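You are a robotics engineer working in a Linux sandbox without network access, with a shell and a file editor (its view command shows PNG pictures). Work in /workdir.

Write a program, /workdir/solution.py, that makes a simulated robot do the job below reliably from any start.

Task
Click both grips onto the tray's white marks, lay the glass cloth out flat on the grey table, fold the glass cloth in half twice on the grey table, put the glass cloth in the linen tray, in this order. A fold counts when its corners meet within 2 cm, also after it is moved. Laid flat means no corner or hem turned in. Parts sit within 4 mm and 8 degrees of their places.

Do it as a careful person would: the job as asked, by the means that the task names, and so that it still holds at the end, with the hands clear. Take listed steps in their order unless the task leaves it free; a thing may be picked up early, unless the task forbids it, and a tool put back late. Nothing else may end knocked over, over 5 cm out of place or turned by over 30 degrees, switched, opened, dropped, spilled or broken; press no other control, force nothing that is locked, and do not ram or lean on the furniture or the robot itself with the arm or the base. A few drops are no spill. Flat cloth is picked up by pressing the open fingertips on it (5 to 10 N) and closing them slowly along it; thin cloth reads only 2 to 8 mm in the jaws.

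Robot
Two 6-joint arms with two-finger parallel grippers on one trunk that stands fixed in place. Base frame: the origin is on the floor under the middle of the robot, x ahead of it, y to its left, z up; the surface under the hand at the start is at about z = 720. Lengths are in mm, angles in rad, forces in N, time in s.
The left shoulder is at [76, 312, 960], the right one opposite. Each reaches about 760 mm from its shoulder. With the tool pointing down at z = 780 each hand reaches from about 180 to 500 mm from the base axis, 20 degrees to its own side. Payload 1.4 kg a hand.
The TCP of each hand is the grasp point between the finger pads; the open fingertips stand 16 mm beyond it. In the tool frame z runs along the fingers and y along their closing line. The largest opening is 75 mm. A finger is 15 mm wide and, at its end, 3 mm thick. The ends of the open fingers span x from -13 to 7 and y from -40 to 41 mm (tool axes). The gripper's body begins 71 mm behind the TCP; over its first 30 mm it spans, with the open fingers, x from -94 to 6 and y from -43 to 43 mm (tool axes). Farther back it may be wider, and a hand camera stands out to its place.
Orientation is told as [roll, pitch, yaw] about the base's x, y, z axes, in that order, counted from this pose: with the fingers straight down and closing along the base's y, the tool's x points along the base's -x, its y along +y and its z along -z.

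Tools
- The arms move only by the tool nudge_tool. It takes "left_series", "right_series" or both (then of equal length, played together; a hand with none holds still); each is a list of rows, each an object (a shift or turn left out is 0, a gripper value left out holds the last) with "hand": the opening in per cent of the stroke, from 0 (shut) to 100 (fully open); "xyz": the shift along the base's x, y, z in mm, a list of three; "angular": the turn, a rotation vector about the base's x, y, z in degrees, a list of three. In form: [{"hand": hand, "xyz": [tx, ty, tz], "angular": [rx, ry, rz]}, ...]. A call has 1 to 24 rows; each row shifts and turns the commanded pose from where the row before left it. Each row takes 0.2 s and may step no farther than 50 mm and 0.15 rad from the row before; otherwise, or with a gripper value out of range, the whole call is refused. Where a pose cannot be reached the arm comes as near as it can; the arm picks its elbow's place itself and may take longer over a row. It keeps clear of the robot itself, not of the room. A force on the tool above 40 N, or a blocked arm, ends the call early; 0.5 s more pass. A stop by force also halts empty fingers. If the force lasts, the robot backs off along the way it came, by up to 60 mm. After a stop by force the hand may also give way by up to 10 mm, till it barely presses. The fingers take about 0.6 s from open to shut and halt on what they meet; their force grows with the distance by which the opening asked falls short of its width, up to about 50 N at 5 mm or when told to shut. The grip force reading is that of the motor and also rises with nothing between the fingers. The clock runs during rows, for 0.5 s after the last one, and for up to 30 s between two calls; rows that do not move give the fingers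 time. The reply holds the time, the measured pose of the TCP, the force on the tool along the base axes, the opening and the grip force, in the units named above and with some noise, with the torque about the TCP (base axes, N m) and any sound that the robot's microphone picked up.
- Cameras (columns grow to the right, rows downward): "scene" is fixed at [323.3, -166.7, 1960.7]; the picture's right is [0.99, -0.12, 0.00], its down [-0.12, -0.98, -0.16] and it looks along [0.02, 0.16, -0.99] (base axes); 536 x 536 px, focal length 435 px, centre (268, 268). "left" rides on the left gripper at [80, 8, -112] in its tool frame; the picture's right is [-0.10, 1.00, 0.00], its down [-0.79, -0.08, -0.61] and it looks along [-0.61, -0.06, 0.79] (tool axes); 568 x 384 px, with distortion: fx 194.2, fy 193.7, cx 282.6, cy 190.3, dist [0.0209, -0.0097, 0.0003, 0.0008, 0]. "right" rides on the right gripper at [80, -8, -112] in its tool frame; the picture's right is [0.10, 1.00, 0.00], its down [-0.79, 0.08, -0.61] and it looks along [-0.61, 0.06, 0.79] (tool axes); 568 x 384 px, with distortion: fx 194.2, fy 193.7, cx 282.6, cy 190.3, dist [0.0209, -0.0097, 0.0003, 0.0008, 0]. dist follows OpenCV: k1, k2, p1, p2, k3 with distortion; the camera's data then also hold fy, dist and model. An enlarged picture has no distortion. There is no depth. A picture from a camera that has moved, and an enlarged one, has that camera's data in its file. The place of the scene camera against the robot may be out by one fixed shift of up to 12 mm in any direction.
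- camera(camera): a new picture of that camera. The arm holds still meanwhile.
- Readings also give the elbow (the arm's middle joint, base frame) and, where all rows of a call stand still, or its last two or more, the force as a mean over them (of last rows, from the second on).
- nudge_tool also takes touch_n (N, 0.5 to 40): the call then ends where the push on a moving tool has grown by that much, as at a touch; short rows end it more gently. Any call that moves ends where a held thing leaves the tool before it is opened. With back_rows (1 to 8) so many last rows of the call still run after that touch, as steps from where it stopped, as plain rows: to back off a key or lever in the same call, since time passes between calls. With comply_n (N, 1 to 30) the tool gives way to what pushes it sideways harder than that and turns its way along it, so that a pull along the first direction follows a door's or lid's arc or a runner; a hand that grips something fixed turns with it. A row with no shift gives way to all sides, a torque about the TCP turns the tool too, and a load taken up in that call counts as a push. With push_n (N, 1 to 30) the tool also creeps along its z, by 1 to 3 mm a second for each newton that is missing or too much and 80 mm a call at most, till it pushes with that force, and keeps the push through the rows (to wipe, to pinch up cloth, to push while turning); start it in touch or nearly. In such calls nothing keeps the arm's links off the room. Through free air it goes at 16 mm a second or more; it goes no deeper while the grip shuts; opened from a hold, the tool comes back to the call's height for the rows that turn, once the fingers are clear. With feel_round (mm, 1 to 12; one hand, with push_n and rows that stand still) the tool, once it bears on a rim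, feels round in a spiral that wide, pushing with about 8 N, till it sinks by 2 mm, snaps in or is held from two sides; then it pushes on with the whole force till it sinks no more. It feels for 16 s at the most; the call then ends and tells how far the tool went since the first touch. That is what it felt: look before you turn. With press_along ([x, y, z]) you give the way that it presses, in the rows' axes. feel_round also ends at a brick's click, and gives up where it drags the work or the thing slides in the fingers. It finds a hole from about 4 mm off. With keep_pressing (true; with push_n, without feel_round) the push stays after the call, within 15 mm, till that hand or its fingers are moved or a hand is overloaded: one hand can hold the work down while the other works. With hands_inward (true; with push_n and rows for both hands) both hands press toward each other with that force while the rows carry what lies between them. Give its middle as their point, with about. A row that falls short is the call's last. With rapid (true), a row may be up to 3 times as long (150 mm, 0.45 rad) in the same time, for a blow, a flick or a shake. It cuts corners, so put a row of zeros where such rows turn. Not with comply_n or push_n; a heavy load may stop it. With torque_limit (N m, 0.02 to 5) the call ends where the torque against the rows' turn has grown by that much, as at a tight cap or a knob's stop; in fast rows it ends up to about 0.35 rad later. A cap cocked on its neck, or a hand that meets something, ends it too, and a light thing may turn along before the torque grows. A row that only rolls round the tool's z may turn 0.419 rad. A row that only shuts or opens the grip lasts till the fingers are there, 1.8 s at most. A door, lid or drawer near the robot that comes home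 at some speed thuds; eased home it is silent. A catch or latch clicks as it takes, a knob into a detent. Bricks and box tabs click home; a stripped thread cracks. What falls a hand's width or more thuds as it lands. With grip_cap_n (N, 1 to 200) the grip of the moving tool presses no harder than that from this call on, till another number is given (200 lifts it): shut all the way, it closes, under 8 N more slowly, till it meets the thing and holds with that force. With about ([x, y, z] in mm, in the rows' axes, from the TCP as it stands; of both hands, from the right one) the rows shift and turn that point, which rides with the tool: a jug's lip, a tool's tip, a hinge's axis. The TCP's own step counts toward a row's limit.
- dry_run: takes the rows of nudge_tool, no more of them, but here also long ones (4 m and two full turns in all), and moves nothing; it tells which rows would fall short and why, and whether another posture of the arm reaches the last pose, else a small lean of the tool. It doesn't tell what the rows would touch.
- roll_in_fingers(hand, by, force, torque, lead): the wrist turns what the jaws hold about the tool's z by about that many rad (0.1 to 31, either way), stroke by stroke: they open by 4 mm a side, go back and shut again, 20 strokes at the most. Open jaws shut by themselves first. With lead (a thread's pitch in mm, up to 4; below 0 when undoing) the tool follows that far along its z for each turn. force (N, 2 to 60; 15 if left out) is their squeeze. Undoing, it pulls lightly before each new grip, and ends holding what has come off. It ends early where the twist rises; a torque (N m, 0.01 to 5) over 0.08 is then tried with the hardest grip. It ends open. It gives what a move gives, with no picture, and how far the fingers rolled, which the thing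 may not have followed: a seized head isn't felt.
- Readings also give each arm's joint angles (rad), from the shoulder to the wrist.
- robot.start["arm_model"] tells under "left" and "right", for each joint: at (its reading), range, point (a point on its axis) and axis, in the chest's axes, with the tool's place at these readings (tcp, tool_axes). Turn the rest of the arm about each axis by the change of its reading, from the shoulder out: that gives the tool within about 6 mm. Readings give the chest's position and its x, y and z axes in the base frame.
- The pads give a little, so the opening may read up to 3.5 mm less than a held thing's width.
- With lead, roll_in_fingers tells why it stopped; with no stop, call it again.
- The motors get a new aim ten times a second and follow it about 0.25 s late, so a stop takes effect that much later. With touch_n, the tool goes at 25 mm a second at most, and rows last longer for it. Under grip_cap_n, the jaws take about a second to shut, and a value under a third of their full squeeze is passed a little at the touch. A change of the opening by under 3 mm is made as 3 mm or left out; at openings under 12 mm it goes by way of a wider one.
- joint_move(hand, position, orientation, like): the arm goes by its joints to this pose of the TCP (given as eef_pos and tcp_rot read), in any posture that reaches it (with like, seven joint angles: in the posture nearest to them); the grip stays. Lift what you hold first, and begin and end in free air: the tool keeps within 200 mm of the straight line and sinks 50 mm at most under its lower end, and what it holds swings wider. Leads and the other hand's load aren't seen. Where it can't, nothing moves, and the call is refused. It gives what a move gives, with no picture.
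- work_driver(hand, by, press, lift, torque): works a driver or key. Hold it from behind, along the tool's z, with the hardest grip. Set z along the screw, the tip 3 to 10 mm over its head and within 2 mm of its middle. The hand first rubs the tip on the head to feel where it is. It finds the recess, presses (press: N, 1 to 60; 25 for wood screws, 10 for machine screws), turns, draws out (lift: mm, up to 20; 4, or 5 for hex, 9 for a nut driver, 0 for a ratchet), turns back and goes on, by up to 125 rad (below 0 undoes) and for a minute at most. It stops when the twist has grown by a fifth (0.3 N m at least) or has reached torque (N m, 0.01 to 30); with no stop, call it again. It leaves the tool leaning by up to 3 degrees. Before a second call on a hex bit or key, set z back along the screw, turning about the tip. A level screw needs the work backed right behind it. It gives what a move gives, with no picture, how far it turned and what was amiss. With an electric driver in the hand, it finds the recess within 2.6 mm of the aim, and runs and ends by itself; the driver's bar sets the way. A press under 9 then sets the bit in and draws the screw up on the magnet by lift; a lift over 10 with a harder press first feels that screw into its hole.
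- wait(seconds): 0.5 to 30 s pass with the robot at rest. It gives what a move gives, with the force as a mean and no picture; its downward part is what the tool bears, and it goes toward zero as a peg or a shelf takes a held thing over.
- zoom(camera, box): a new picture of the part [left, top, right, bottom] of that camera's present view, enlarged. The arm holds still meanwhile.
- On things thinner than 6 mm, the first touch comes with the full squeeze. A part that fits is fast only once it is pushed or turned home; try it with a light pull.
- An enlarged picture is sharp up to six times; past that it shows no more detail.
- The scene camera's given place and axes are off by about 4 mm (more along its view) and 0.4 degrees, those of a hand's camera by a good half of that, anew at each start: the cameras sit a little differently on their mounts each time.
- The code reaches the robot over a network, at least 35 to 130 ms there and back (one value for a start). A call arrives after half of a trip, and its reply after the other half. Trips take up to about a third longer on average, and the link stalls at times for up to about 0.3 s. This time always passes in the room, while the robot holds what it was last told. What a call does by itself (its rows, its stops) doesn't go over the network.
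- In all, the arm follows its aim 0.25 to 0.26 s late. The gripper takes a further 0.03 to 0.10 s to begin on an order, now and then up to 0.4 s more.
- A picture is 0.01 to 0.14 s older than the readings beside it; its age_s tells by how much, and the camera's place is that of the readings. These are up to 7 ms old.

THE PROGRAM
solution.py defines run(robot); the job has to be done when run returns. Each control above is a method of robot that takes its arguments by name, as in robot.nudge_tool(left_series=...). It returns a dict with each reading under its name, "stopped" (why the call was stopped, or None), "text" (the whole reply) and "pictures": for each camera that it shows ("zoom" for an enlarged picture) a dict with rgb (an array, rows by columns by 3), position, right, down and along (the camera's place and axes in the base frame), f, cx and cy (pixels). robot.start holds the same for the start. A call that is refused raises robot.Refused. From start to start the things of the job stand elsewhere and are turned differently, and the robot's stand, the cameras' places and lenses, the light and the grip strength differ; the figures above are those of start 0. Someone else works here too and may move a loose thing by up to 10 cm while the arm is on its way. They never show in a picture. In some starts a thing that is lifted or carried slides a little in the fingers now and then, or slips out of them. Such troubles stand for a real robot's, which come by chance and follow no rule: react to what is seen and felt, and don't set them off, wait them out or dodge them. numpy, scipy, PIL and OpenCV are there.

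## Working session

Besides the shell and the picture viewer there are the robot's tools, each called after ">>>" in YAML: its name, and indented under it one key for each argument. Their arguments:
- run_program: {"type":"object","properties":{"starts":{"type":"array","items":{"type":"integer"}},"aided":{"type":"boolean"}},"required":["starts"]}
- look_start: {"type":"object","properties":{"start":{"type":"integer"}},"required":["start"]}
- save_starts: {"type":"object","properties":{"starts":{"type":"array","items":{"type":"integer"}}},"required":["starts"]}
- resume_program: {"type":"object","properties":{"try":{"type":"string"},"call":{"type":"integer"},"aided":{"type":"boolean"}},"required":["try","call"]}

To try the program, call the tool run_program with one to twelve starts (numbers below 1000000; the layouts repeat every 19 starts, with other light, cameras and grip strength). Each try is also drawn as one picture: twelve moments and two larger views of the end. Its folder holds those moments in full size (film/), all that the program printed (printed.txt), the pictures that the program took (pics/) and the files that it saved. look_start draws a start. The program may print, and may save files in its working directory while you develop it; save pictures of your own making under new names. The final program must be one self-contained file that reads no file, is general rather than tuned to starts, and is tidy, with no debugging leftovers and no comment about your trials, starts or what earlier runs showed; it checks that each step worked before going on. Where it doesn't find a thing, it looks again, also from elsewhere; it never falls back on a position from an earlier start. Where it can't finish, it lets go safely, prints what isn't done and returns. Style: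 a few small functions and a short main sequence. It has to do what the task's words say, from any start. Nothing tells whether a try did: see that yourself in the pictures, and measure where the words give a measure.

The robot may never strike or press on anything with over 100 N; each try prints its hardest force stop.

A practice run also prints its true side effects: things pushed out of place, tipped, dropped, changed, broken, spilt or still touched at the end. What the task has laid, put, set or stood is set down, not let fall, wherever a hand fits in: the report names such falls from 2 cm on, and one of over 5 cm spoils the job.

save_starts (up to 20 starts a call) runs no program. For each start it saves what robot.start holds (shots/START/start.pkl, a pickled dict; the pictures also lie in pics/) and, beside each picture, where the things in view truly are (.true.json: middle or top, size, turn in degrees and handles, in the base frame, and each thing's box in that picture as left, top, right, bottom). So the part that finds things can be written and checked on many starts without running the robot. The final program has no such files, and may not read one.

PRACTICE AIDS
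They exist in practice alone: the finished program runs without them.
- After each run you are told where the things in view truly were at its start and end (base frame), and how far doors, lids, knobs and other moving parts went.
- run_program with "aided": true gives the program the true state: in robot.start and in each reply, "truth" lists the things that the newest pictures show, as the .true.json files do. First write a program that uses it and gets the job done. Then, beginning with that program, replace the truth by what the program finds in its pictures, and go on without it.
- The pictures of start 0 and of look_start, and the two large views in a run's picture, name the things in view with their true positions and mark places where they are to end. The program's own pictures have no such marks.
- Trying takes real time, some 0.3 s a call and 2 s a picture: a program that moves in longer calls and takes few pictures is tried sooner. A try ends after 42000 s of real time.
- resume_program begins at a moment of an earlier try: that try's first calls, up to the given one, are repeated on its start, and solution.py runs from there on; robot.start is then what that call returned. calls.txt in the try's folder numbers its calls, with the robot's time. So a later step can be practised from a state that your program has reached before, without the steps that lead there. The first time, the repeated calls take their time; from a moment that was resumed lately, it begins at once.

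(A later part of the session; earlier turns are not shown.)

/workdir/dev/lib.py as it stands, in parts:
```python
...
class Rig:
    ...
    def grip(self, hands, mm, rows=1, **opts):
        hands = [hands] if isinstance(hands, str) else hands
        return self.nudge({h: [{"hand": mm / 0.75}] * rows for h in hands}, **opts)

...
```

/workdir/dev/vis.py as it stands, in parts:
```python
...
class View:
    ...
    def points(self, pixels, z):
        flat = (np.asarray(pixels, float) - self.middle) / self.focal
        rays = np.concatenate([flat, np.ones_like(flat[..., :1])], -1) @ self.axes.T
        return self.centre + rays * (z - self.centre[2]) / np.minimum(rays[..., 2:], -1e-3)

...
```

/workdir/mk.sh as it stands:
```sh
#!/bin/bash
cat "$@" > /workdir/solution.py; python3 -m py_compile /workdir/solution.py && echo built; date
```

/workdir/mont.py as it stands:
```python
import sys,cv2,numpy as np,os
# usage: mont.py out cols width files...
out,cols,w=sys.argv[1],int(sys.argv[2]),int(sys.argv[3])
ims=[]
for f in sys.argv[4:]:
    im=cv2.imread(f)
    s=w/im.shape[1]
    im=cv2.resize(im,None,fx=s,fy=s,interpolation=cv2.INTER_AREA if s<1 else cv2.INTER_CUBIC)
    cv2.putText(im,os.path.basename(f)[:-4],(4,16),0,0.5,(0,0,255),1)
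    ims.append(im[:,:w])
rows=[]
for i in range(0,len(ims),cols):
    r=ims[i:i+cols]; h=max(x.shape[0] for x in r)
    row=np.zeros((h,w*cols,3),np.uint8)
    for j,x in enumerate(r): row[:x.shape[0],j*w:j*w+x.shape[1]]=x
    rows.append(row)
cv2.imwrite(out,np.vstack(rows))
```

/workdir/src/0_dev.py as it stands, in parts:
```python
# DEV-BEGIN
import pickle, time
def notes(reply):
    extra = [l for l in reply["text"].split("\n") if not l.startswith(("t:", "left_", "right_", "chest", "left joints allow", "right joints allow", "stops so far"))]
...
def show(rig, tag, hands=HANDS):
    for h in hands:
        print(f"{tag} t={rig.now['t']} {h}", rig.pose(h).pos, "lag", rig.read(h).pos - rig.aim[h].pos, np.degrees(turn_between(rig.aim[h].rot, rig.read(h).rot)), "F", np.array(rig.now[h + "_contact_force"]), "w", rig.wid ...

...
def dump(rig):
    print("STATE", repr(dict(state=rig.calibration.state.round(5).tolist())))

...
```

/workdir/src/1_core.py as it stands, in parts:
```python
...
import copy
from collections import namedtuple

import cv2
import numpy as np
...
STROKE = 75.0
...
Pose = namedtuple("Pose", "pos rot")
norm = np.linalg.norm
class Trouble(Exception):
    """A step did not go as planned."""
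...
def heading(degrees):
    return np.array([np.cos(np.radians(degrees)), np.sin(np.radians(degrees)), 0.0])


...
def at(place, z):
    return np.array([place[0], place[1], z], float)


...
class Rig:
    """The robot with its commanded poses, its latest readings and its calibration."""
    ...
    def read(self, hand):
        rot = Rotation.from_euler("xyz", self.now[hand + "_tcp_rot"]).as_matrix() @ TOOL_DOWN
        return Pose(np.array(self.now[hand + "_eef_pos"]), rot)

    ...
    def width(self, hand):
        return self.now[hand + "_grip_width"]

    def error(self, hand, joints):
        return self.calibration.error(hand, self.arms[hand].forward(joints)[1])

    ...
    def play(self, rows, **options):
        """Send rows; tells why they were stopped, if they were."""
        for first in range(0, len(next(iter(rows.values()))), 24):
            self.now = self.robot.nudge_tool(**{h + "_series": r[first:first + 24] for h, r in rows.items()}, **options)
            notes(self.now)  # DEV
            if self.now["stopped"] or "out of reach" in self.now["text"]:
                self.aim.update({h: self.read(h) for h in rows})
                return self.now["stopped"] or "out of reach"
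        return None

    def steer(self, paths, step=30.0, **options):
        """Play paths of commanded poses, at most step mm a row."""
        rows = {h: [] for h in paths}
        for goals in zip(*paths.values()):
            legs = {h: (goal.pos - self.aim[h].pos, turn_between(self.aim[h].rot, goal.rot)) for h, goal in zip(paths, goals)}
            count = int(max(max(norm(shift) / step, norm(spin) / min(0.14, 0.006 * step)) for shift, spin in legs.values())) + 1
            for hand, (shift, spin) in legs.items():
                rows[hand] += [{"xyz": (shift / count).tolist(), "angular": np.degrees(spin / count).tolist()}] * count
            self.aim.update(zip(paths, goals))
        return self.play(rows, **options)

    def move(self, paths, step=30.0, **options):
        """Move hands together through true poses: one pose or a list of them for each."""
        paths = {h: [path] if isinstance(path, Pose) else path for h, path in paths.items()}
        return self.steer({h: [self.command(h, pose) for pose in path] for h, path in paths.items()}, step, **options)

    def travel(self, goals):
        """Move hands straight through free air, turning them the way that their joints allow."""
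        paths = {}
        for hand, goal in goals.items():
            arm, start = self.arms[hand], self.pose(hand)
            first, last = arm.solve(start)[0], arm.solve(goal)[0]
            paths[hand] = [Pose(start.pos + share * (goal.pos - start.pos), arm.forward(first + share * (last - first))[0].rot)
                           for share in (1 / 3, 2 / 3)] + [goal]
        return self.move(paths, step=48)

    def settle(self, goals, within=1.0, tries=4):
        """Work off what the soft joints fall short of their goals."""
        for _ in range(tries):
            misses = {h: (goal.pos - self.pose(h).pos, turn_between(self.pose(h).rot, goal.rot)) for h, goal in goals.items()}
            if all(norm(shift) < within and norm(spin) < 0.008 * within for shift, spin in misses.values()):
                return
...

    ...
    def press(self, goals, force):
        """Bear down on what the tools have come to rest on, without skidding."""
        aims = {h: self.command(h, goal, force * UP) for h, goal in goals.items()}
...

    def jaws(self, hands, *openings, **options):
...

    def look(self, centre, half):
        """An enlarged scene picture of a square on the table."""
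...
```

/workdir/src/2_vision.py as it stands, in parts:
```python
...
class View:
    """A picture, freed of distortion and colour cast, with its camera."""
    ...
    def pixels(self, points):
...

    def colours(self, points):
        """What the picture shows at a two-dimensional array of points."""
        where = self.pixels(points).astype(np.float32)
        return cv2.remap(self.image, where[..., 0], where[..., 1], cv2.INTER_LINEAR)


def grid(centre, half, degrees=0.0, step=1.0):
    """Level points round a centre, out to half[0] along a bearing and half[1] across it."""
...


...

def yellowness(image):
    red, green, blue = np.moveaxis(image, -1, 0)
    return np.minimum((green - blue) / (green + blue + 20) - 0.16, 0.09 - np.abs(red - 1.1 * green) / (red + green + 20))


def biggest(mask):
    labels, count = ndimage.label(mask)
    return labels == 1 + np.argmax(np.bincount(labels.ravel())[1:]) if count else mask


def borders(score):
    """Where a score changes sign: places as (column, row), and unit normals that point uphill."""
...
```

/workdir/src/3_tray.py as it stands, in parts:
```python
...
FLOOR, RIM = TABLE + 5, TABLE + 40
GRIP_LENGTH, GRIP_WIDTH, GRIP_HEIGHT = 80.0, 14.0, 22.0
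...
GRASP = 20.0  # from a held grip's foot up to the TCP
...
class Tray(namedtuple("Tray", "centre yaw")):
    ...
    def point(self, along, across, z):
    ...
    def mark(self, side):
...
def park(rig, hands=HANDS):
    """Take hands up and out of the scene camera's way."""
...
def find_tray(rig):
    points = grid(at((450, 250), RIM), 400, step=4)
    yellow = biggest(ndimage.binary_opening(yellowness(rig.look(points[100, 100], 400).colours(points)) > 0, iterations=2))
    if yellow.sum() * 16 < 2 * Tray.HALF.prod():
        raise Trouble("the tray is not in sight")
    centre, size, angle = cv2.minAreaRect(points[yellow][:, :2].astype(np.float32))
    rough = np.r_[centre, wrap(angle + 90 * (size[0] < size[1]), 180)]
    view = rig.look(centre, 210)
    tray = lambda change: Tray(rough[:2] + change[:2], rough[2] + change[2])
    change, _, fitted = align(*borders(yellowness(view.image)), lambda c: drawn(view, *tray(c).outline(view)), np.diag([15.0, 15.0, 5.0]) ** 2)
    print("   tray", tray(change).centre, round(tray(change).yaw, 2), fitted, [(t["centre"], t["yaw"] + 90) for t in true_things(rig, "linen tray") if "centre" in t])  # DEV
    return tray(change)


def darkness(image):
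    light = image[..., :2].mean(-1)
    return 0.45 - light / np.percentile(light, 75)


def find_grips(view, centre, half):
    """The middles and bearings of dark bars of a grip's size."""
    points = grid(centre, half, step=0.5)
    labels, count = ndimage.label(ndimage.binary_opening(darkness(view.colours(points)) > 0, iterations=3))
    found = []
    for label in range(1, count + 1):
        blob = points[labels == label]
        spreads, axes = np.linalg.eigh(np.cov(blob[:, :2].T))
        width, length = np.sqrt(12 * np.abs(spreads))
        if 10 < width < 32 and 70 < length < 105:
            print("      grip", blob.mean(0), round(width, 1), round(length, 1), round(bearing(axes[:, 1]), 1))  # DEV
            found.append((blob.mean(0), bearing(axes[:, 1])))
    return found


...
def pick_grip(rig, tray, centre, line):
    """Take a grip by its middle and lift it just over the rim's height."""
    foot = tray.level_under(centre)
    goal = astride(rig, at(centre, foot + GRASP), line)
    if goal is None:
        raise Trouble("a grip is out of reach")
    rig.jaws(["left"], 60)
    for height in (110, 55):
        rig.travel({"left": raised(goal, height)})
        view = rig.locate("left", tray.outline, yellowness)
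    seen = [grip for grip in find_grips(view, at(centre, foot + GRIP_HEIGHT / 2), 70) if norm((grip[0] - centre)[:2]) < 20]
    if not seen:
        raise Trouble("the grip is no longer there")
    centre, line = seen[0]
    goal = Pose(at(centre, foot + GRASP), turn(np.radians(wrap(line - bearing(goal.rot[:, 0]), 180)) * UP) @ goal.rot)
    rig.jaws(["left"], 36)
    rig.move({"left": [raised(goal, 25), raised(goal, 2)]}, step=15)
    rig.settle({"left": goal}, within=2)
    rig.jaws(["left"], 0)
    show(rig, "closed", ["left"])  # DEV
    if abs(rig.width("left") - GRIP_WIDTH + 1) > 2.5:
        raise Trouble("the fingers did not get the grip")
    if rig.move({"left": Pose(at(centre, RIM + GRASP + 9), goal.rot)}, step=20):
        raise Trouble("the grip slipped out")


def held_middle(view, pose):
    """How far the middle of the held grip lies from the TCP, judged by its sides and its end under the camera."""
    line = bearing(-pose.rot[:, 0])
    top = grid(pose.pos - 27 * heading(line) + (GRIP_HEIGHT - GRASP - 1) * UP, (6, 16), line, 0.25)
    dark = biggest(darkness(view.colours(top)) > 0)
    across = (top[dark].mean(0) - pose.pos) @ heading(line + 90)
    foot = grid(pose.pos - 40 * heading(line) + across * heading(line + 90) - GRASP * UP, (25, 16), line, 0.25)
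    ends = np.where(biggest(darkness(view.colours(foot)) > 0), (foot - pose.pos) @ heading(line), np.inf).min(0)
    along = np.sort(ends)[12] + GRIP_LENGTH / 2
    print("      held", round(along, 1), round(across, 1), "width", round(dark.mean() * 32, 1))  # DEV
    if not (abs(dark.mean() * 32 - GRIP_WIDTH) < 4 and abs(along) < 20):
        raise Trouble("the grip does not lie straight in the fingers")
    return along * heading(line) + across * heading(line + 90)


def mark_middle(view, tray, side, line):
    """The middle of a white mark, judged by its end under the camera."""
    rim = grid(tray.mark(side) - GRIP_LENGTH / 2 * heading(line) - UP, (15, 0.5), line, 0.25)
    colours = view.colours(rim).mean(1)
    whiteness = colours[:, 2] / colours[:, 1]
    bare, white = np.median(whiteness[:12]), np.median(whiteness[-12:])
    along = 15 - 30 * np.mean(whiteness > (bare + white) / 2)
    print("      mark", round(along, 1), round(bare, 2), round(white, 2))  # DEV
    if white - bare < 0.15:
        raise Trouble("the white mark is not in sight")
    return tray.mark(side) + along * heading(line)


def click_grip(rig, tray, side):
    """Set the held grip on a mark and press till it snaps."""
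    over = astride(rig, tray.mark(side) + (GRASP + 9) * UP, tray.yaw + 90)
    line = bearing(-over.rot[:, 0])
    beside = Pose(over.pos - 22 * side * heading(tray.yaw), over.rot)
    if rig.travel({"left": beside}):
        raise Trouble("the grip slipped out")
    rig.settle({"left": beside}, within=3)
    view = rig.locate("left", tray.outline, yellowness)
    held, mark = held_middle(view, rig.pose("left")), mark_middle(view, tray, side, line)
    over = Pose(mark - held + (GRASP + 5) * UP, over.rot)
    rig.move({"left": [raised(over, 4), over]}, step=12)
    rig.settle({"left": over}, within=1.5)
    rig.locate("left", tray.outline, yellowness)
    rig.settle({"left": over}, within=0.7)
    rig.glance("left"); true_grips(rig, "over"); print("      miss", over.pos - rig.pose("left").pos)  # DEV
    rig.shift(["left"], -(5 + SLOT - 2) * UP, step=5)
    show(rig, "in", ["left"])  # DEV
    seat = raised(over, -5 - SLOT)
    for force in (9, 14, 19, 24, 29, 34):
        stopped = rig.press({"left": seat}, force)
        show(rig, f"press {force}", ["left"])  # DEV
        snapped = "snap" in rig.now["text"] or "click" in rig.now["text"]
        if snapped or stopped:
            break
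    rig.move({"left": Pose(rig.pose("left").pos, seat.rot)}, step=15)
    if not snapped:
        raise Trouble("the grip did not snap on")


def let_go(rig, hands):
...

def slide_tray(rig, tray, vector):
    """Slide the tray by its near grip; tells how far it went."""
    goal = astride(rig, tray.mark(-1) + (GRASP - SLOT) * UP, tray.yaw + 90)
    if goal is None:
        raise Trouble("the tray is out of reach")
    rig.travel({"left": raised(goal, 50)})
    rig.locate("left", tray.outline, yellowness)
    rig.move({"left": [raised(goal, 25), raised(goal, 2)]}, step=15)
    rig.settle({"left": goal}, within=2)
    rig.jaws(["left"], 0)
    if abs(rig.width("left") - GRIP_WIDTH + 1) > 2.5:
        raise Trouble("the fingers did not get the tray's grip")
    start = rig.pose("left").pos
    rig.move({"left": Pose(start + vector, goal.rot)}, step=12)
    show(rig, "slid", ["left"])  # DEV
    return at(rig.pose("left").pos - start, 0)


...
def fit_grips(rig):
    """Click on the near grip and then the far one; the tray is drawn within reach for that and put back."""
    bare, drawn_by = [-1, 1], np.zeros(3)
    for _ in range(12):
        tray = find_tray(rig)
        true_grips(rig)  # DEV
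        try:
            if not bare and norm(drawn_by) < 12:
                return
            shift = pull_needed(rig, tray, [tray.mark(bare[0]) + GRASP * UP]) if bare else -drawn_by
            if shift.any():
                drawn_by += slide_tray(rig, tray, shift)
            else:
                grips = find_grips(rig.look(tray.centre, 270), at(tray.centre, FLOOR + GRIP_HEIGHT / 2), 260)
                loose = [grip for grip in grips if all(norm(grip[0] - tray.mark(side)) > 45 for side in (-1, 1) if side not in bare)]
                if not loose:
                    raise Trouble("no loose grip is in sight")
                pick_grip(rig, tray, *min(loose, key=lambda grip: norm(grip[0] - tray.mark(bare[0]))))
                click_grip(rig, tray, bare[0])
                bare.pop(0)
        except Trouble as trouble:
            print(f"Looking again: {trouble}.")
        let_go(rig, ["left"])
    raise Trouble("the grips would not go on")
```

```bash
cd /workdir && python3 - <<'EOF'
s=open('src/0_dev.py').read()
s=s.replace("import pickle, time\n","""import pickle, time, builtins
LOG = open("log.txt", "a", buffering=1) if __name__ != "__main__" else None
def print(*a, **k):
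    builtins.print(*a, **k, file=LOG)
""")
open('src/0_dev.py','w').write(s)
EOF
head -50 runs/014_start1/printed.txt | cut -c1-200; ls runs/014_start9/pics runs/014_start3/pics | head -30; python3 mont.py m.png 4 420 runs/014_start9/pics/*zoom.png $(ls runs/014_start3/pics/*zoom.png | head -3) $(ls runs/014_start1/pics/*zoom.png | head -3) runs/014_start1/d00[1-5]*.png
```

```text
   tray [429.5 249.2] -1.42 545 [([440.0, 248.0, 740.0], -1.0)]
   TRUE grip  in tray [-49.4  21.1] [725.0, 747.0] yaw 0.0 tilt 0 tray [440.0, 248.0, 740.0] -1.0
   TRUE grip  in tray [ 50.4 -20.1] [725.0, 747.0] yaw 0.0 tilt 0 tray [440.0, 248.0, 740.0] -1.0
      grip [379.5 277.4 736. ] 14.9 82.3 86.2
      grip [478.4 227.2 736. ] 16.9 80.5 88.4
   locate#1 left chg [-13.    3.4   5. ] [ 0.2  0.7 -0.3] err [0. 0. 0.] [0. 0. 0.] sd [3.2 3.4 2.2] [0.5 0.9 0.5] fit 227 / 3811 chi 2.5
   locate#2 left chg [ 0.4  0.8 -1.7] [ 0.  -0.   0.2] err [-12.1   3.5   4.8] [ 0.2  0.7 -0.3] sd [3.2 2.5 1.9] [0.4 0.9 0.4] fit 196 / 2807 chi 2.5
      grip [380.7 273.7 736. ] 15.4 87.5 88.5
closed t=14.8 left [379.5 273.  743.9] lag [-1.   0.5 -1. ] [0.1 0.6 0.1] F [ 0.2 -0.1 -0.1] w 13.3
   locate#3 left chg [-5.1 -1.6 -2.2] [-0.3 -1.  -0.1] err [-10.6   4.5   3.1] [ 0.5  0.6 -0.1] sd [0.8 1.8 1.7] [0.6 0.4 0.5] fit 256 / 1976 chi 1.6
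      held 1.5 1.7 width 2.7
Looking again: the grip does not lie straight in the fingers.
   tray [429.6 249.6] -1.38 532 [([440.0, 248.0, 740.0], -1.0)]
   TRUE grip  in tray [-142.    -3.5] [725.0, 747.0] yaw 0.0 tilt 0 tray [440.0, 248.0, 740.0] -1.0
   TRUE grip  in tray [ 50.4 -20.1] [725.0, 747.0] yaw 0.0 tilt 0 tray [440.0, 248.0, 740.0] -1.0
      grip [287.6 247.4 736. ] 14.6 82.0 89.4
      grip [478.3 227.8 736. ] 16.5 81.8 87.9
   locate#4 left chg [ 0.9 -0.9  0.2] [-0.2 -0.2  0.3] err [-15.9   3.    1. ] [ 0.1 -0.4 -0.2] sd [0.6 1.7 1.6] [0.6 0.2 0.3] fit 298 / 1548 chi 0.4
   locate#5 left chg [-0.5 -0.3  0.1] [-0.1  0.1 -0.1] err [-14.8   1.9   1. ] [-0.  -0.6  0.2] sd [0.6 1.7 1.7] [0.6 0.3 0.4] fit 252 / 1950 chi 0.3
      grip [272.1 240.1 736. ] 30.6 104.6 86.8
   note: 38.3 ['stopped in row 1 (left hand): the force on the tool passed its limit at 49 N (the readings are from after the stop); the commanded pose is now the mea']
   note: 39.9 ['stopped in row 1 (left hand): the force on the tool passed its limit at 48 N (the readings are from after the stop); the commanded pose is now the mea']
   note: 41.7 ['stopped in row 1 (left hand): the force on the tool passed its limit at 60 N (the readings are from after the stop); the commanded pose is now the mea']
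closed t=41.7 left [260.5 245.  777.9] lag [0. 0. 0.] [0. 0. 0.] F [ 0.5 -0.9  2.7] w 0.0
Looking again: the fingers did not get the grip.
   tray [429.8 249.3] -1.53 537 [([440.0, 249.0, 740.0], -1.0)]
   TRUE grip  in tray [-140.9   -4.5] [725.0, 747.0] yaw 0.0 tilt 0 tray [440.0, 249.0, 740.0] -1.0
   TRUE grip  in tray [ 50.4 -21.1] [725.0, 747.0] yaw 0.0 tilt 0 tray [440.0, 249.0, 740.0] -1.0
      grip [287.6 247.9 736. ] 14.7 81.4 89.3
      grip [478.5 226.6 736. ] 16.5 81.1 88.1
   locate#6 left chg [0.1 0.1 0.5] [ 0.1 -0.1  0.1] err [-15.5   1.8   1.2] [-0.1 -0.6  0. ] sd [0.6 1.7 1.6] [0.5 0.2 0.3] fit 276 / 1665 chi 0.1
   locate#7 left chg [-0.4  0.7 -0.1] [ 0.1  0.1 -0.1] err [-15.    1.7   1.5] [ 0.  -0.6  0.1] sd [0.6 1.8 1.7] [0.6 0.3 0.4] fit 254 / 2048 chi 0.2
      grip [271.5 241.9 736. ] 31.2 103.6 86.6
   note: 57.8 ['stopped in row 5 (left hand): the force on the tool passed its limit at 42 N (the readings are from after the stop); the commanded pose is now the mea']
   note: 59.6 ['stopped in row 1 (left hand): the force on the tool passed its limit at 52 N (the readings are from after the stop); the commanded pose is now the mea']
closed t=66.8 left [269.8 241.6 743.8] lag [-4.1 -0.7 -5.7] [-0.7  0.7  1.3] F [-1.1  0.4 -0.8] w 17.4
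Looking again: the fingers did not get the grip.
   tray [432.1 248.6] -2.24 540 [([443.0, 248.0, 740.0], -2.0)]
   TRUE grip  in tray [-154.    -3.4] [725.0, 747.0] yaw 0.0 tilt 0 tray [443.0, 248.0, 740.0] -2.0
   TRUE grip  in tray [ 49.7 -20.3] [725.0, 747.0] yaw 0.0 tilt 0 tray [443.0, 248.0, 740.0] -2.0
      grip [279.6 250.2 736. ] 11.4 83.2 87.8
      grip [481.  225.4 736. ] 16.7 79.2 87.6
   locate#8 left chg [ 0.5 -0.5 -0.1] [-0.1 -0.1 -0.1] err [-15.8   2.6   1.5] [ 0.1 -0.5  0. ] sd [0.5 1.8 1.9] [0.5 0.2 0.3] fit 255 / 1341 chi 0.1
   locate#9 left chg [0.3 0.6 0. ] [ 0.1 -0.  -0. ] err [-14.9   2.    1.3] [ 0.  -0.6 -0.1] sd [0.6 1.8 1.9] [0.6 0.3 0.4] fit 235 / 1655 chi 0.3
      grip [269.7 246.3 736. ] 18.7 103.3 87.5
closed t=89.2 left [269.2 245.7 744.2] lag [-0.6 -2.7 -3.5] [-1.3 -0.5  0.6] F [-1.3 -0.3  0.2] w 17.4
Looking again: the fingers did not get the grip.
   tray [431.2 248.7] -2.15 540 [([442.0, 248.0, 740.0], -2.0)]
   TRUE grip  in tray [-154.    -3.4] [725.0, 747.0] yaw 0.0 tilt 0 tray [442.0, 248.0, 740.0] -2.0
   TRUE grip  in tray [ 49.7 -20.3] [725.0, 747.0] yaw 0.0 tilt 0 tray [442.0, 248.0, 740.0] -2.0
runs/014_start3/pics:
000_left.json
000_left.png
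000_right.json
000_right.png
000_scene.json
000_scene.png
003_zoom.json
003_zoom.png
004_zoom.json
004_zoom.png
005_zoom.json
005_zoom.png
010_zoom.json
010_zoom.png
011_zoom.json
011_zoom.png
012_zoom.json
012_zoom.png
017_zoom.json
017_zoom.png
018_zoom.json
018_zoom.png
019_zoom.json
019_zoom.png
023_zoom.json
023_zoom.png
024_zoom.json
024_zoom.png
025_zoom.json
```

View /workdir/m.png

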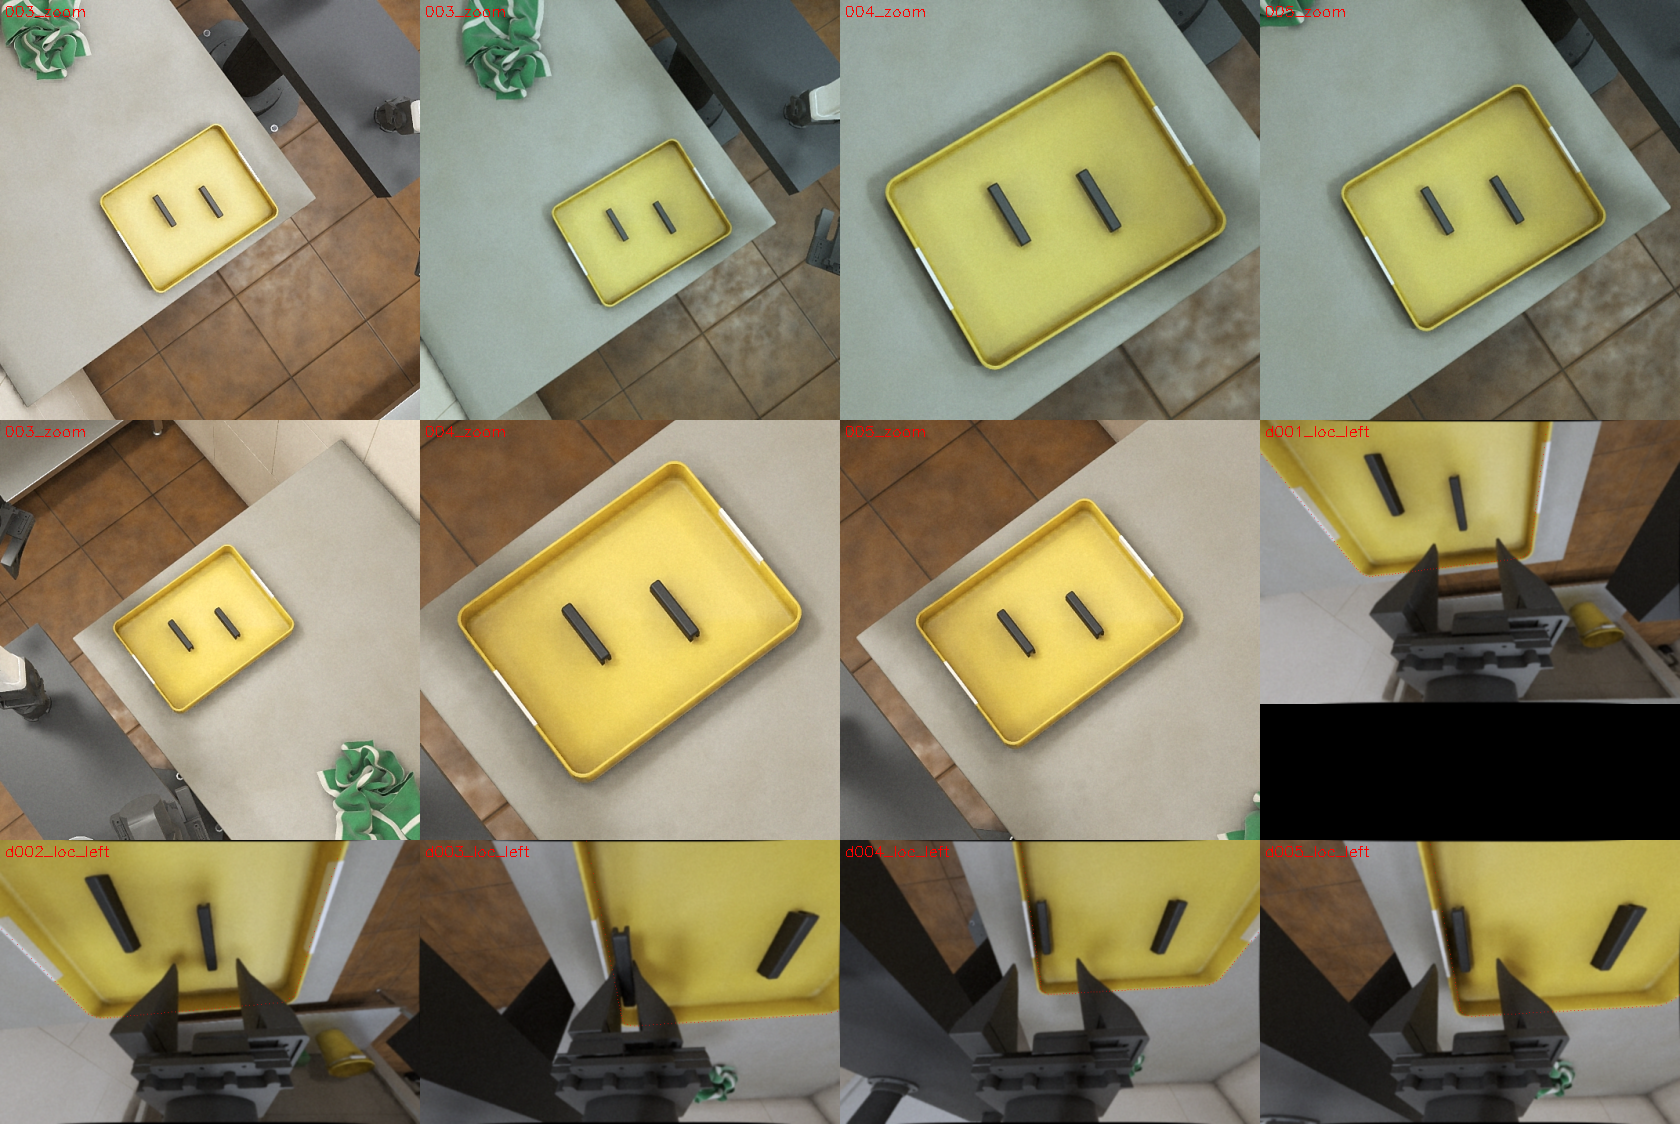

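>>> save_starts:
  starts: [19,20,21,22,23,24,25,26,27,28,29,30,31,32,33,34,35,36,37,38]

```text
shots/19: start.pkl, pics/000_scene.true.json, pics/000_right.true.json, pics/000_left.true.json
shots/20: start.pkl, pics/000_scene.true.json, pics/000_right.true.json, pics/000_left.true.json
shots/21: start.pkl, pics/000_scene.true.json, pics/000_right.true.json, pics/000_left.true.json
shots/22: start.pkl, pics/000_scene.true.json, pics/000_right.true.json, pics/000_left.true.json
shots/23: start.pkl, pics/000_scene.true.json, pics/000_right.true.json, pics/000_left.true.json
shots/24: start.pkl, pics/000_scene.true.json, pics/000_right.true.json, pics/000_left.true.json
shots/25: start.pkl, pics/000_scene.true.json, pics/000_right.true.json, pics/000_left.true.json
shots/26: start.pkl, pics/000_scene.true.json, pics/000_right.true.json, pics/000_left.true.json
shots/27: start.pkl, pics/000_scene.true.json, pics/000_right.true.json, pics/000_left.true.json
shots/28: start.pkl, pics/000_scene.true.json, pics/000_right.true.json, pics/000_left.true.json
shots/29: start.pkl, pics/000_scene.true.json, pics/000_right.true.json, pics/000_left.true.json
shots/30: start.pkl, pics/000_scene.true.json, pics/000_right.true.json, pics/000_left.true.json
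shots/31: start.pkl, pics/000_scene.true.json, pics/000_right.true.json, pics/000_left.true.json
shots/32: start.pkl, pics/000_scene.true.json, pics/000_right.true.json, pics/000_left.true.json
shots/33: start.pkl, pics/000_scene.true.json, pics/000_right.true.json, pics/000_left.true.json
shots/34: start.pkl, pics/000_scene.true.json, pics/000_right.true.json, pics/000_left.true.json
shots/35: start.pkl, pics/000_scene.true.json, pics/000_right.true.json, pics/000_left.true.json
shots/36: start.pkl, pics/000_scene.true.json, pics/000_right.true.json, pics/000_left.true.json
shots/37: start.pkl, pics/000_scene.true.json, pics/000_right.true.json, pics/000_left.true.json
shots/38: start.pkl, pics/000_scene.true.json, pics/000_right.true.json, pics/000_left.true.json
```

```bash
cd /workdir && cat > dev/c1.py <<'EOF'
import pickle,json,glob,sys
exec(open('src/1_core.py').read()+open('src/2_vision.py').read()+open('src/3_tray.py').read())
def loadpic(p):
    d=json.load(open(p[:-4]+'.json')); d['rgb']=cv2.imread(p)[:,:,::-1].copy(); return d
if __name__=='__main__':
  for i in range(39):
    S=pickle.load(open(f'shots/{i}/start.pkl','rb'))
    t=json.load(open(glob.glob(f'shots/{i}/pics/*scene*.true.json')[0]))['things']
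    tr=[x for x in t if x['name']=='linen tray' and 'centre' in x][0]
    tray=Tray(np.array(tr['centre'][:2]),tr['yaw']+90)
    v=View(S['pictures']['scene'])
    c=v.colours(grid(at(tray.centre,725),(130,90),tray.yaw,2)).reshape(-1,3)
    floor=np.median(c,0); d=c[np.argsort(c.sum(1))[:int(len(c)*0.015)]].mean(0)
    tb=np.median(v.colours(grid(tray.point(260,-150,720),(40,40),0,2)).reshape(-1,3),0)
    r,g,b=floor
    print(i,floor.astype(int),d.astype(int),tb.astype(int),'y %.2f hue %.3f'%((g-b)/(g+b+20),(r-1.1*g)/(r+g+20)),'dark %.2f %.2f'%(d[:2].mean()/floor[:2].mean(),(d[:2].mean()-d[2])/(floor[:2].mean()-b)),'table %.2f'%(tb[:2].mean()/floor[:2].mean()))
EOF
python3 dev/c1.py; python3 - <<'EOF'
import sys; sys.path.insert(0,'/workdir/dev')
import os; os.chdir('/workdir')
from c1 import *
v=View(loadpic('runs/014_start9/pics/003_zoom.png'))
p=grid(at((450,250),RIM),400,step=4); c=v.colours(p); print(c[110,95], (yellowness(c)>0).sum()*16, biggest(yellowness(c)>0).sum()*16, c[150,20])
EOF
```

```text
0 [221 204 113] [72 70 59] [184 186 189] y 0.27 hue -0.009 dark 0.34 0.12 table 0.87
1 [209 193 100] [66 62 46] [178 181 183] y 0.29 hue -0.006 dark 0.32 0.18 table 0.89
2 [192 177  91] [55 54 47] [161 164 167] y 0.30 hue -0.005 dark 0.30 0.08 table 0.88
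3 [189 174  91] [59 58 49] [157 160 163] y 0.29 hue -0.007 dark 0.32 0.11 table 0.87
4 [181 166  83] [34 34 32] [142 145 148] y 0.31 hue -0.004 dark 0.20 0.03 table 0.83
5 [196 180  96] [48 43 26] [162 164 165] y 0.29 hue -0.005 dark 0.24 0.21 table 0.87
6 [192 176  93] [61 59 51] [156 159 163] y 0.29 hue -0.006 dark 0.33 0.10 table 0.86
7 [184 165  79] [51 48 37] [157 160 163] y 0.32 hue 0.006 dark 0.29 0.14 table 0.91
8 [208 193 108] [76 73 61] [183 186 188] y 0.26 hue -0.009 dark 0.37 0.15 table 0.92
9 [205 192 113] [72 68 53] [166 168 169] y 0.24 hue -0.015 dark 0.35 0.20 table 0.84
10 [200 183 100] [64 60 49] [172 173 174] y 0.27 hue -0.004 dark 0.33 0.15 table 0.90
11 [216 198 114] [73 71 61] [172 174 177] y 0.25 hue -0.004 dark 0.35 0.12 table 0.83
12 [167 151  83] [42 38 26] [134 137 138] y 0.27 hue 0.003 dark 0.25 0.18 table 0.85
13 [189 174  96] [55 52 42] [158 161 164] y 0.27 hue -0.005 dark 0.30 0.14 table 0.88
14 [178 163  90] [54 51 38] [146 149 152] y 0.26 hue -0.003 dark 0.31 0.18 table 0.87
15 [191 173  85] [57 53 40] [176 178 181] y 0.32 hue -0.000 dark 0.31 0.15 table 0.97
16 [190 172  94] [56 55 45] [165 166 169] y 0.27 hue -0.000 dark 0.31 0.13 table 0.91
17 [209 195 123] [53 55 56] [164 166 169] y 0.21 hue -0.012 dark 0.27 -0.02 table 0.82
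18 [196 179  91] [64 62 51] [165 168 169] y 0.30 hue -0.002 dark 0.34 0.13 table 0.89
19 [211 194 100] [58 56 45] [172 175 178] y 0.30 hue -0.005 dark 0.28 0.12 table 0.86
20 [198 185 105] [73 69 59] [166 168 170] y 0.26 hue -0.012 dark 0.37 0.14 table 0.87
21 [222 205 111] [72 70 56] [188 191 192] y 0.28 hue -0.007 dark 0.34 0.15 table 0.89
22 [183 162  81] [53 50 39] [155 157 158] y 0.31 hue 0.012 dark 0.30 0.13 table 0.90
23 [218 201 111] [58 54 36] [175 178 181] y 0.27 hue -0.007 dark 0.27 0.20 table 0.84
24 [218 199 103] [66 64 50] [178 179 181] y 0.30 hue -0.002 dark 0.31 0.14 table 0.86
25 [173 157  81] [54 49 33] [133 135 136] y 0.29 hue 0.002 dark 0.31 0.22 table 0.81
26 [200 186 104] [51 44 29] [166 168 171] y 0.26 hue -0.012 dark 0.25 0.21 table 0.87
27 [161 148  89] [39 41 44] [132 135 138] y 0.23 hue -0.006 dark 0.26 -0.06 table 0.87
28 [153 138  70] [54 49 34] [123 124 124] y 0.29 hue 0.005 dark 0.35 0.23 table 0.85
29 [180 163  86] [44 40 28] [142 144 146] y 0.29 hue 0.001 dark 0.25 0.16 table 0.83
30 [185 167  88] [43 41 30] [137 143 147] y 0.29 hue 0.003 dark 0.24 0.13 table 0.80
31 [205 189 101] [70 67 53] [180 182 183] y 0.28 hue -0.007 dark 0.35 0.16 table 0.92
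32 [207 191 104] [68 64 50] [165 167 169] y 0.27 hue -0.007 dark 0.33 0.17 table 0.84
33 [152 136  67] [39 37 27] [123 125 127] y 0.31 hue 0.008 dark 0.26 0.14 table 0.86
34 [189 173  92] [60 58 47] [155 156 158] y 0.28 hue -0.002 dark 0.33 0.13 table 0.86
35 [171 154  81] [46 41 27] [140 142 144] y 0.28 hue 0.003 dark 0.27 0.20 table 0.87
36 [185 168  89] [51 46 31] [148 151 153] y 0.28 hue -0.001 dark 0.28 0.20 table 0.85
37 [206 191 103] [69 68 58] [172 175 177] y 0.28 hue -0.010 dark 0.35 0.11 table 0.88
38 [217 197 104] [53 47 30] [155 158 161] y 0.29 hue 0.001 dark 0.24 0.20 table 0.76
[236.1 228.6 171.5] 38976 30992 [184.  184.4 182.2]
```

```bash
cd /workdir && python3 - <<'EOF'
s=open('src/2_vision.py').read()
a=s.index("def yellowness"); b=s.index("def biggest")
s=s[:a]+'''def yellow_levels(image):
    """Where an image has the tray's hue, and how light and how yellow it is there."""
    red, green, blue = np.moveaxis(image, -1, 0)
    hue = np.minimum((green - blue) / (green + blue + 20) - 0.07, 0.09 - np.abs(red - 1.1 * green) / (red + green + 20))
    if (hue > 0).sum() < 500:
        raise Trouble("the tray is not in sight")
    return hue, np.median(green[hue > 0]), np.median((green - blue)[hue > 0])


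def yellowness(image):
    hue, _, yellow = yellow_levels(image)
    return np.minimum(2 * hue, 0.4 * ((image[..., 1] - image[..., 2]) / yellow - 0.42))


def darkness(image):
    _, light, yellow = yellow_levels(image)
    return np.minimum(0.64 - image[..., 1] / light, 0.5 - (image[..., 1] - image[..., 2]) / yellow)


'''+s[b:]
s=s.replace('''    def colours(self, points):
        """What the picture shows at a two-dimensional array of points."""
        where = self.pixels(points).astype(np.float32)
        return cv2.remap(self.image, where[..., 0], where[..., 1], cv2.INTER_LINEAR)
''','''    def sample(self, points, score=None):
        """The picture's colours, or a score of them, at a two-dimensional array of points."""
        where = self.pixels(points).astype(np.float32)
        return cv2.remap(score(self.image) if score else self.image, where[..., 0], where[..., 1], cv2.INTER_LINEAR)
''')
open('src/2_vision.py','w').write(s)

s=open('src/1_core.py').read()
s=s.replace('''"""Send rows; tells why they were stopped, if they were."""''','''"""Send rows; a stop, a slip or a row that falls short is trouble."""''')
s=s.replace('''                return self.now["stopped"] or "out of reach"
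        return None
''','''                raise Trouble(self.now["stopped"] or "a place is out of reach")
''')
s=s.replace("        return self.play(","        self.play(").replace("        return self.steer(","        self.steer(").replace("        return self.move(","        self.move(")
s=s.replace("from collections import namedtuple\n","from collections import namedtuple\nfrom contextlib import suppress\n")
open('src/1_core.py','w').write(s)

s=open('src/3_tray.py').read()
s=s.replace("yellowness(rig.look(points[100, 100], 400).colours(points))","rig.look(points[100, 100], 400).sample(points, yellowness)")
a=s.index("def darkness"); b=s.index("def find_grips")
s=s[:a]+s[b:]
s=s.replace("darkness(view.colours(points))","view.sample(points, darkness)").replace("darkness(view.colours(top))","view.sample(top, darkness)").replace("darkness(view.colours(foot))","view.sample(foot, darkness)").replace("view.colours(rim)","view.sample(rim)")
s=s.replace('''    if rig.move({"left": Pose(at(centre, RIM + GRASP + 9), goal.rot)}, step=20):
        raise Trouble("the grip slipped out")
''','''    rig.move({"left": Pose(at(centre, RIM + GRASP + 9), goal.rot)}, step=20)
''')
s=s.replace('''    beside = Pose(over.pos - 22 * side * heading(tray.yaw), over.rot)
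    if rig.travel({"left": beside}):
        raise Trouble("the grip slipped out")
    rig.settle({"left": beside}, within=3)
''','''    rig.travel({"left": Pose(over.pos - 45 * side * heading(tray.yaw), over.rot)})
''')
a=s.index("    for force in (9"); b=s.index("def slide_tray")
s=s[:a]+'''    with suppress(Trouble):
        for force in (9, 14, 19, 24, 29, 34):
            rig.press({"left": seat}, force)
            show(rig, f"press {force}", ["left"])  # DEV
            if rig.heard_click():
                break
    if not rig.heard_click():
        raise Trouble("the grip did not snap on")
    rig.move({"left": Pose(rig.pose("left").pos, seat.rot)}, step=15)
    rig.jaws(["left"], 40)


def set_aside(rig, tray):
    """Stand a grip that is still in the fingers on the tray's floor."""
    pose = rig.pose("left")
    spot = Pose(tray.point(0, 0, FLOOR + GRASP + 1), pose.rot)
    with suppress(Trouble):
        if abs(rig.width("left") - GRIP_WIDTH + 1) < 2.5 and pose.pos[2] > RIM:
            rig.move({"left": [Pose(at(pose.pos, RIM + GRASP + 9), pose.rot), Pose(at(spot.pos, RIM + GRASP + 9), pose.rot), spot]}, step=15)
    rig.jaws(["left"], min(STROKE, max(rig.width("left") + 10, 30)))


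'''+s[b:]
s=s.replace('''    show(rig, "slid", ["left"])  # DEV
''','''    show(rig, "slid", ["left"])  # DEV
    rig.jaws(["left"], 40)
''')
s=s.replace('''                pick_grip(rig, tray, *min(loose, key=lambda grip: norm(grip[0] - tray.mark(bare[0]))))
                click_grip(rig, tray, bare[0])
''','''                pick_grip(rig, tray, *min(loose, key=lambda grip: norm(grip[0] - tray.mark(bare[0]))))
                click_grip(rig, tray, bare[0])
''')
s=s.replace('''            print(f"Looking again: {trouble}.")
        let_go(rig, ["left"])
''','''            print(f"Looking again: {trouble}.")
            set_aside(rig, tray)
        park(rig, ["left"])
''').replace("for _ in range(12):","for _ in range(8):")
open('src/3_tray.py','w').write(s)
s=open('src/1_core.py').read()
s=s.replace('''    def error(self, hand, joints):''','''    def heard_click(self):
        return any(word in line for line in self.now["text"].splitlines() if line.startswith("heard") for word in ("snap", "click"))

    def error(self, hand, joints):''')
open('src/1_core.py','w').write(s)
EOF
cat > dev/g2.py <<'EOF'

def run(robot):
    rig = Rig(robot)
    park(rig)
    try:
        fit_grips(rig)
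    except Trouble as t:
        builtins.print("FAILED", t)
    dump(rig)
EOF
./mk.sh src/1_core.py src/0_dev.py src/2_vision.py src/3_tray.py dev/g2.py
cat > dev/c2.py <<'EOF'
import sys; sys.path.insert(0,'dev')
from c1 import *
ims=[]
for f in ['runs/014_start9/pics/003_zoom.png','runs/014_start3/pics/005_zoom.png','runs/014_start1/pics/005_zoom.png','runs/014_start0/pics/005_zoom.png']+sorted(glob.glob('runs/014_start1/pics/*left.png'))[1:6]+['runs/013_start0/pics/034_left.png','runs/013_start0/pics/018_left.png','runs/006_start9/pics/014_left.png']:
    try: v=View(loadpic(f))
    except Exception as e: print(f,e); continue
    im=v.image.copy(); im[darkness(v.image)>0]*=(3,1,1)
    for q in borders(yellowness(v.image))[0].round().astype(int).clip(0,383 if 'left' in f else 535): pass
    y=yellowness(v.image)>0; im[y&~ndimage.binary_erosion(y)]=(0,0,255)
    ims.append(cv2.resize(np.clip(im,0,255).astype(np.uint8)[:,:,::-1],(420,320)))
while len(ims)%4: ims.append(ims[0]*0)
cv2.imwrite('m.png',np.vstack([np.hstack(ims[i:i+4]) for i in range(0,len(ims),4)]))
EOF
python3 dev/c2.py
```

```text
built
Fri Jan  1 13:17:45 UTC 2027
runs/006_start9/pics/014_left.png [Errno 2] No such file or directory: 'runs/006_start9/pics/014_left.json'
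```

View /workdir/m.png

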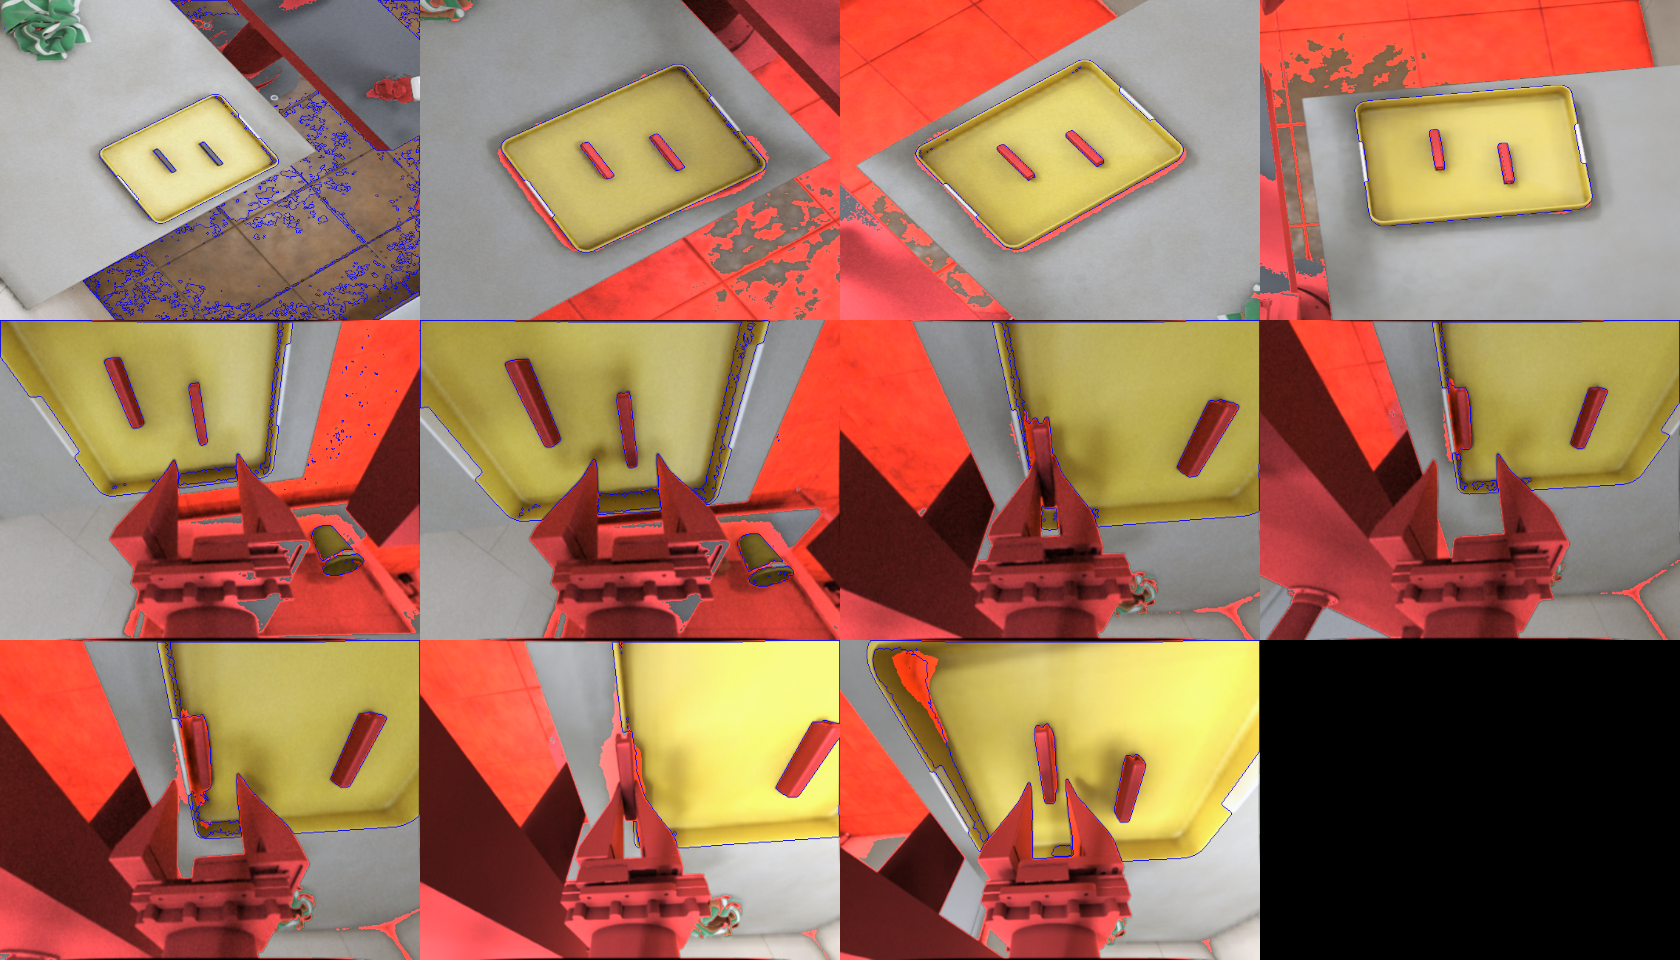

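```bash
cd /workdir && python3 - <<'EOF'
s=open('src/2_vision.py').read()
a=s.index("def yellow_levels"); b=s.index("def biggest")
s=s[:a]+'''def saturation(image):
    return (image[..., 1] - image[..., 2]) / (image[..., 1] + image[..., 2] + 20)


def yellow_hue(image):
    red, green, blue = np.moveaxis(image, -1, 0)
    return np.minimum(saturation(image) - 0.07, (0.4 * (green - blue) - np.abs(red - 1.08 * green)) / (green + 20))


def tray_colour(image):
    colours = image[yellow_hue(image) > 0]
    if len(colours) < 500:
        raise Trouble("the tray is not in sight")
    return np.median(colours[colours[:, 1] > 0.75 * np.percentile(colours[:, 1], 95)], axis=0)


def yellowness(image):
    _, green, blue = tray_colour(image)
    return np.minimum(2 * yellow_hue(image), 0.4 * ((image[..., 1] - image[..., 2]) / (green - blue) - 0.4))


def darkness(image):
    return np.minimum(0.58 - image[..., 1] / tray_colour(image)[1], 0.32 - saturation(image))


'''+s[b:]
open('src/2_vision.py','w').write(s)
EOF
./mk.sh src/1_core.py src/0_dev.py src/2_vision.py src/3_tray.py dev/g2.py; python3 dev/c2.py
```

```text
built
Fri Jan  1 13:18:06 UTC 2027
runs/006_start9/pics/014_left.png [Errno 2] No such file or directory: 'runs/006_start9/pics/014_left.json'
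```

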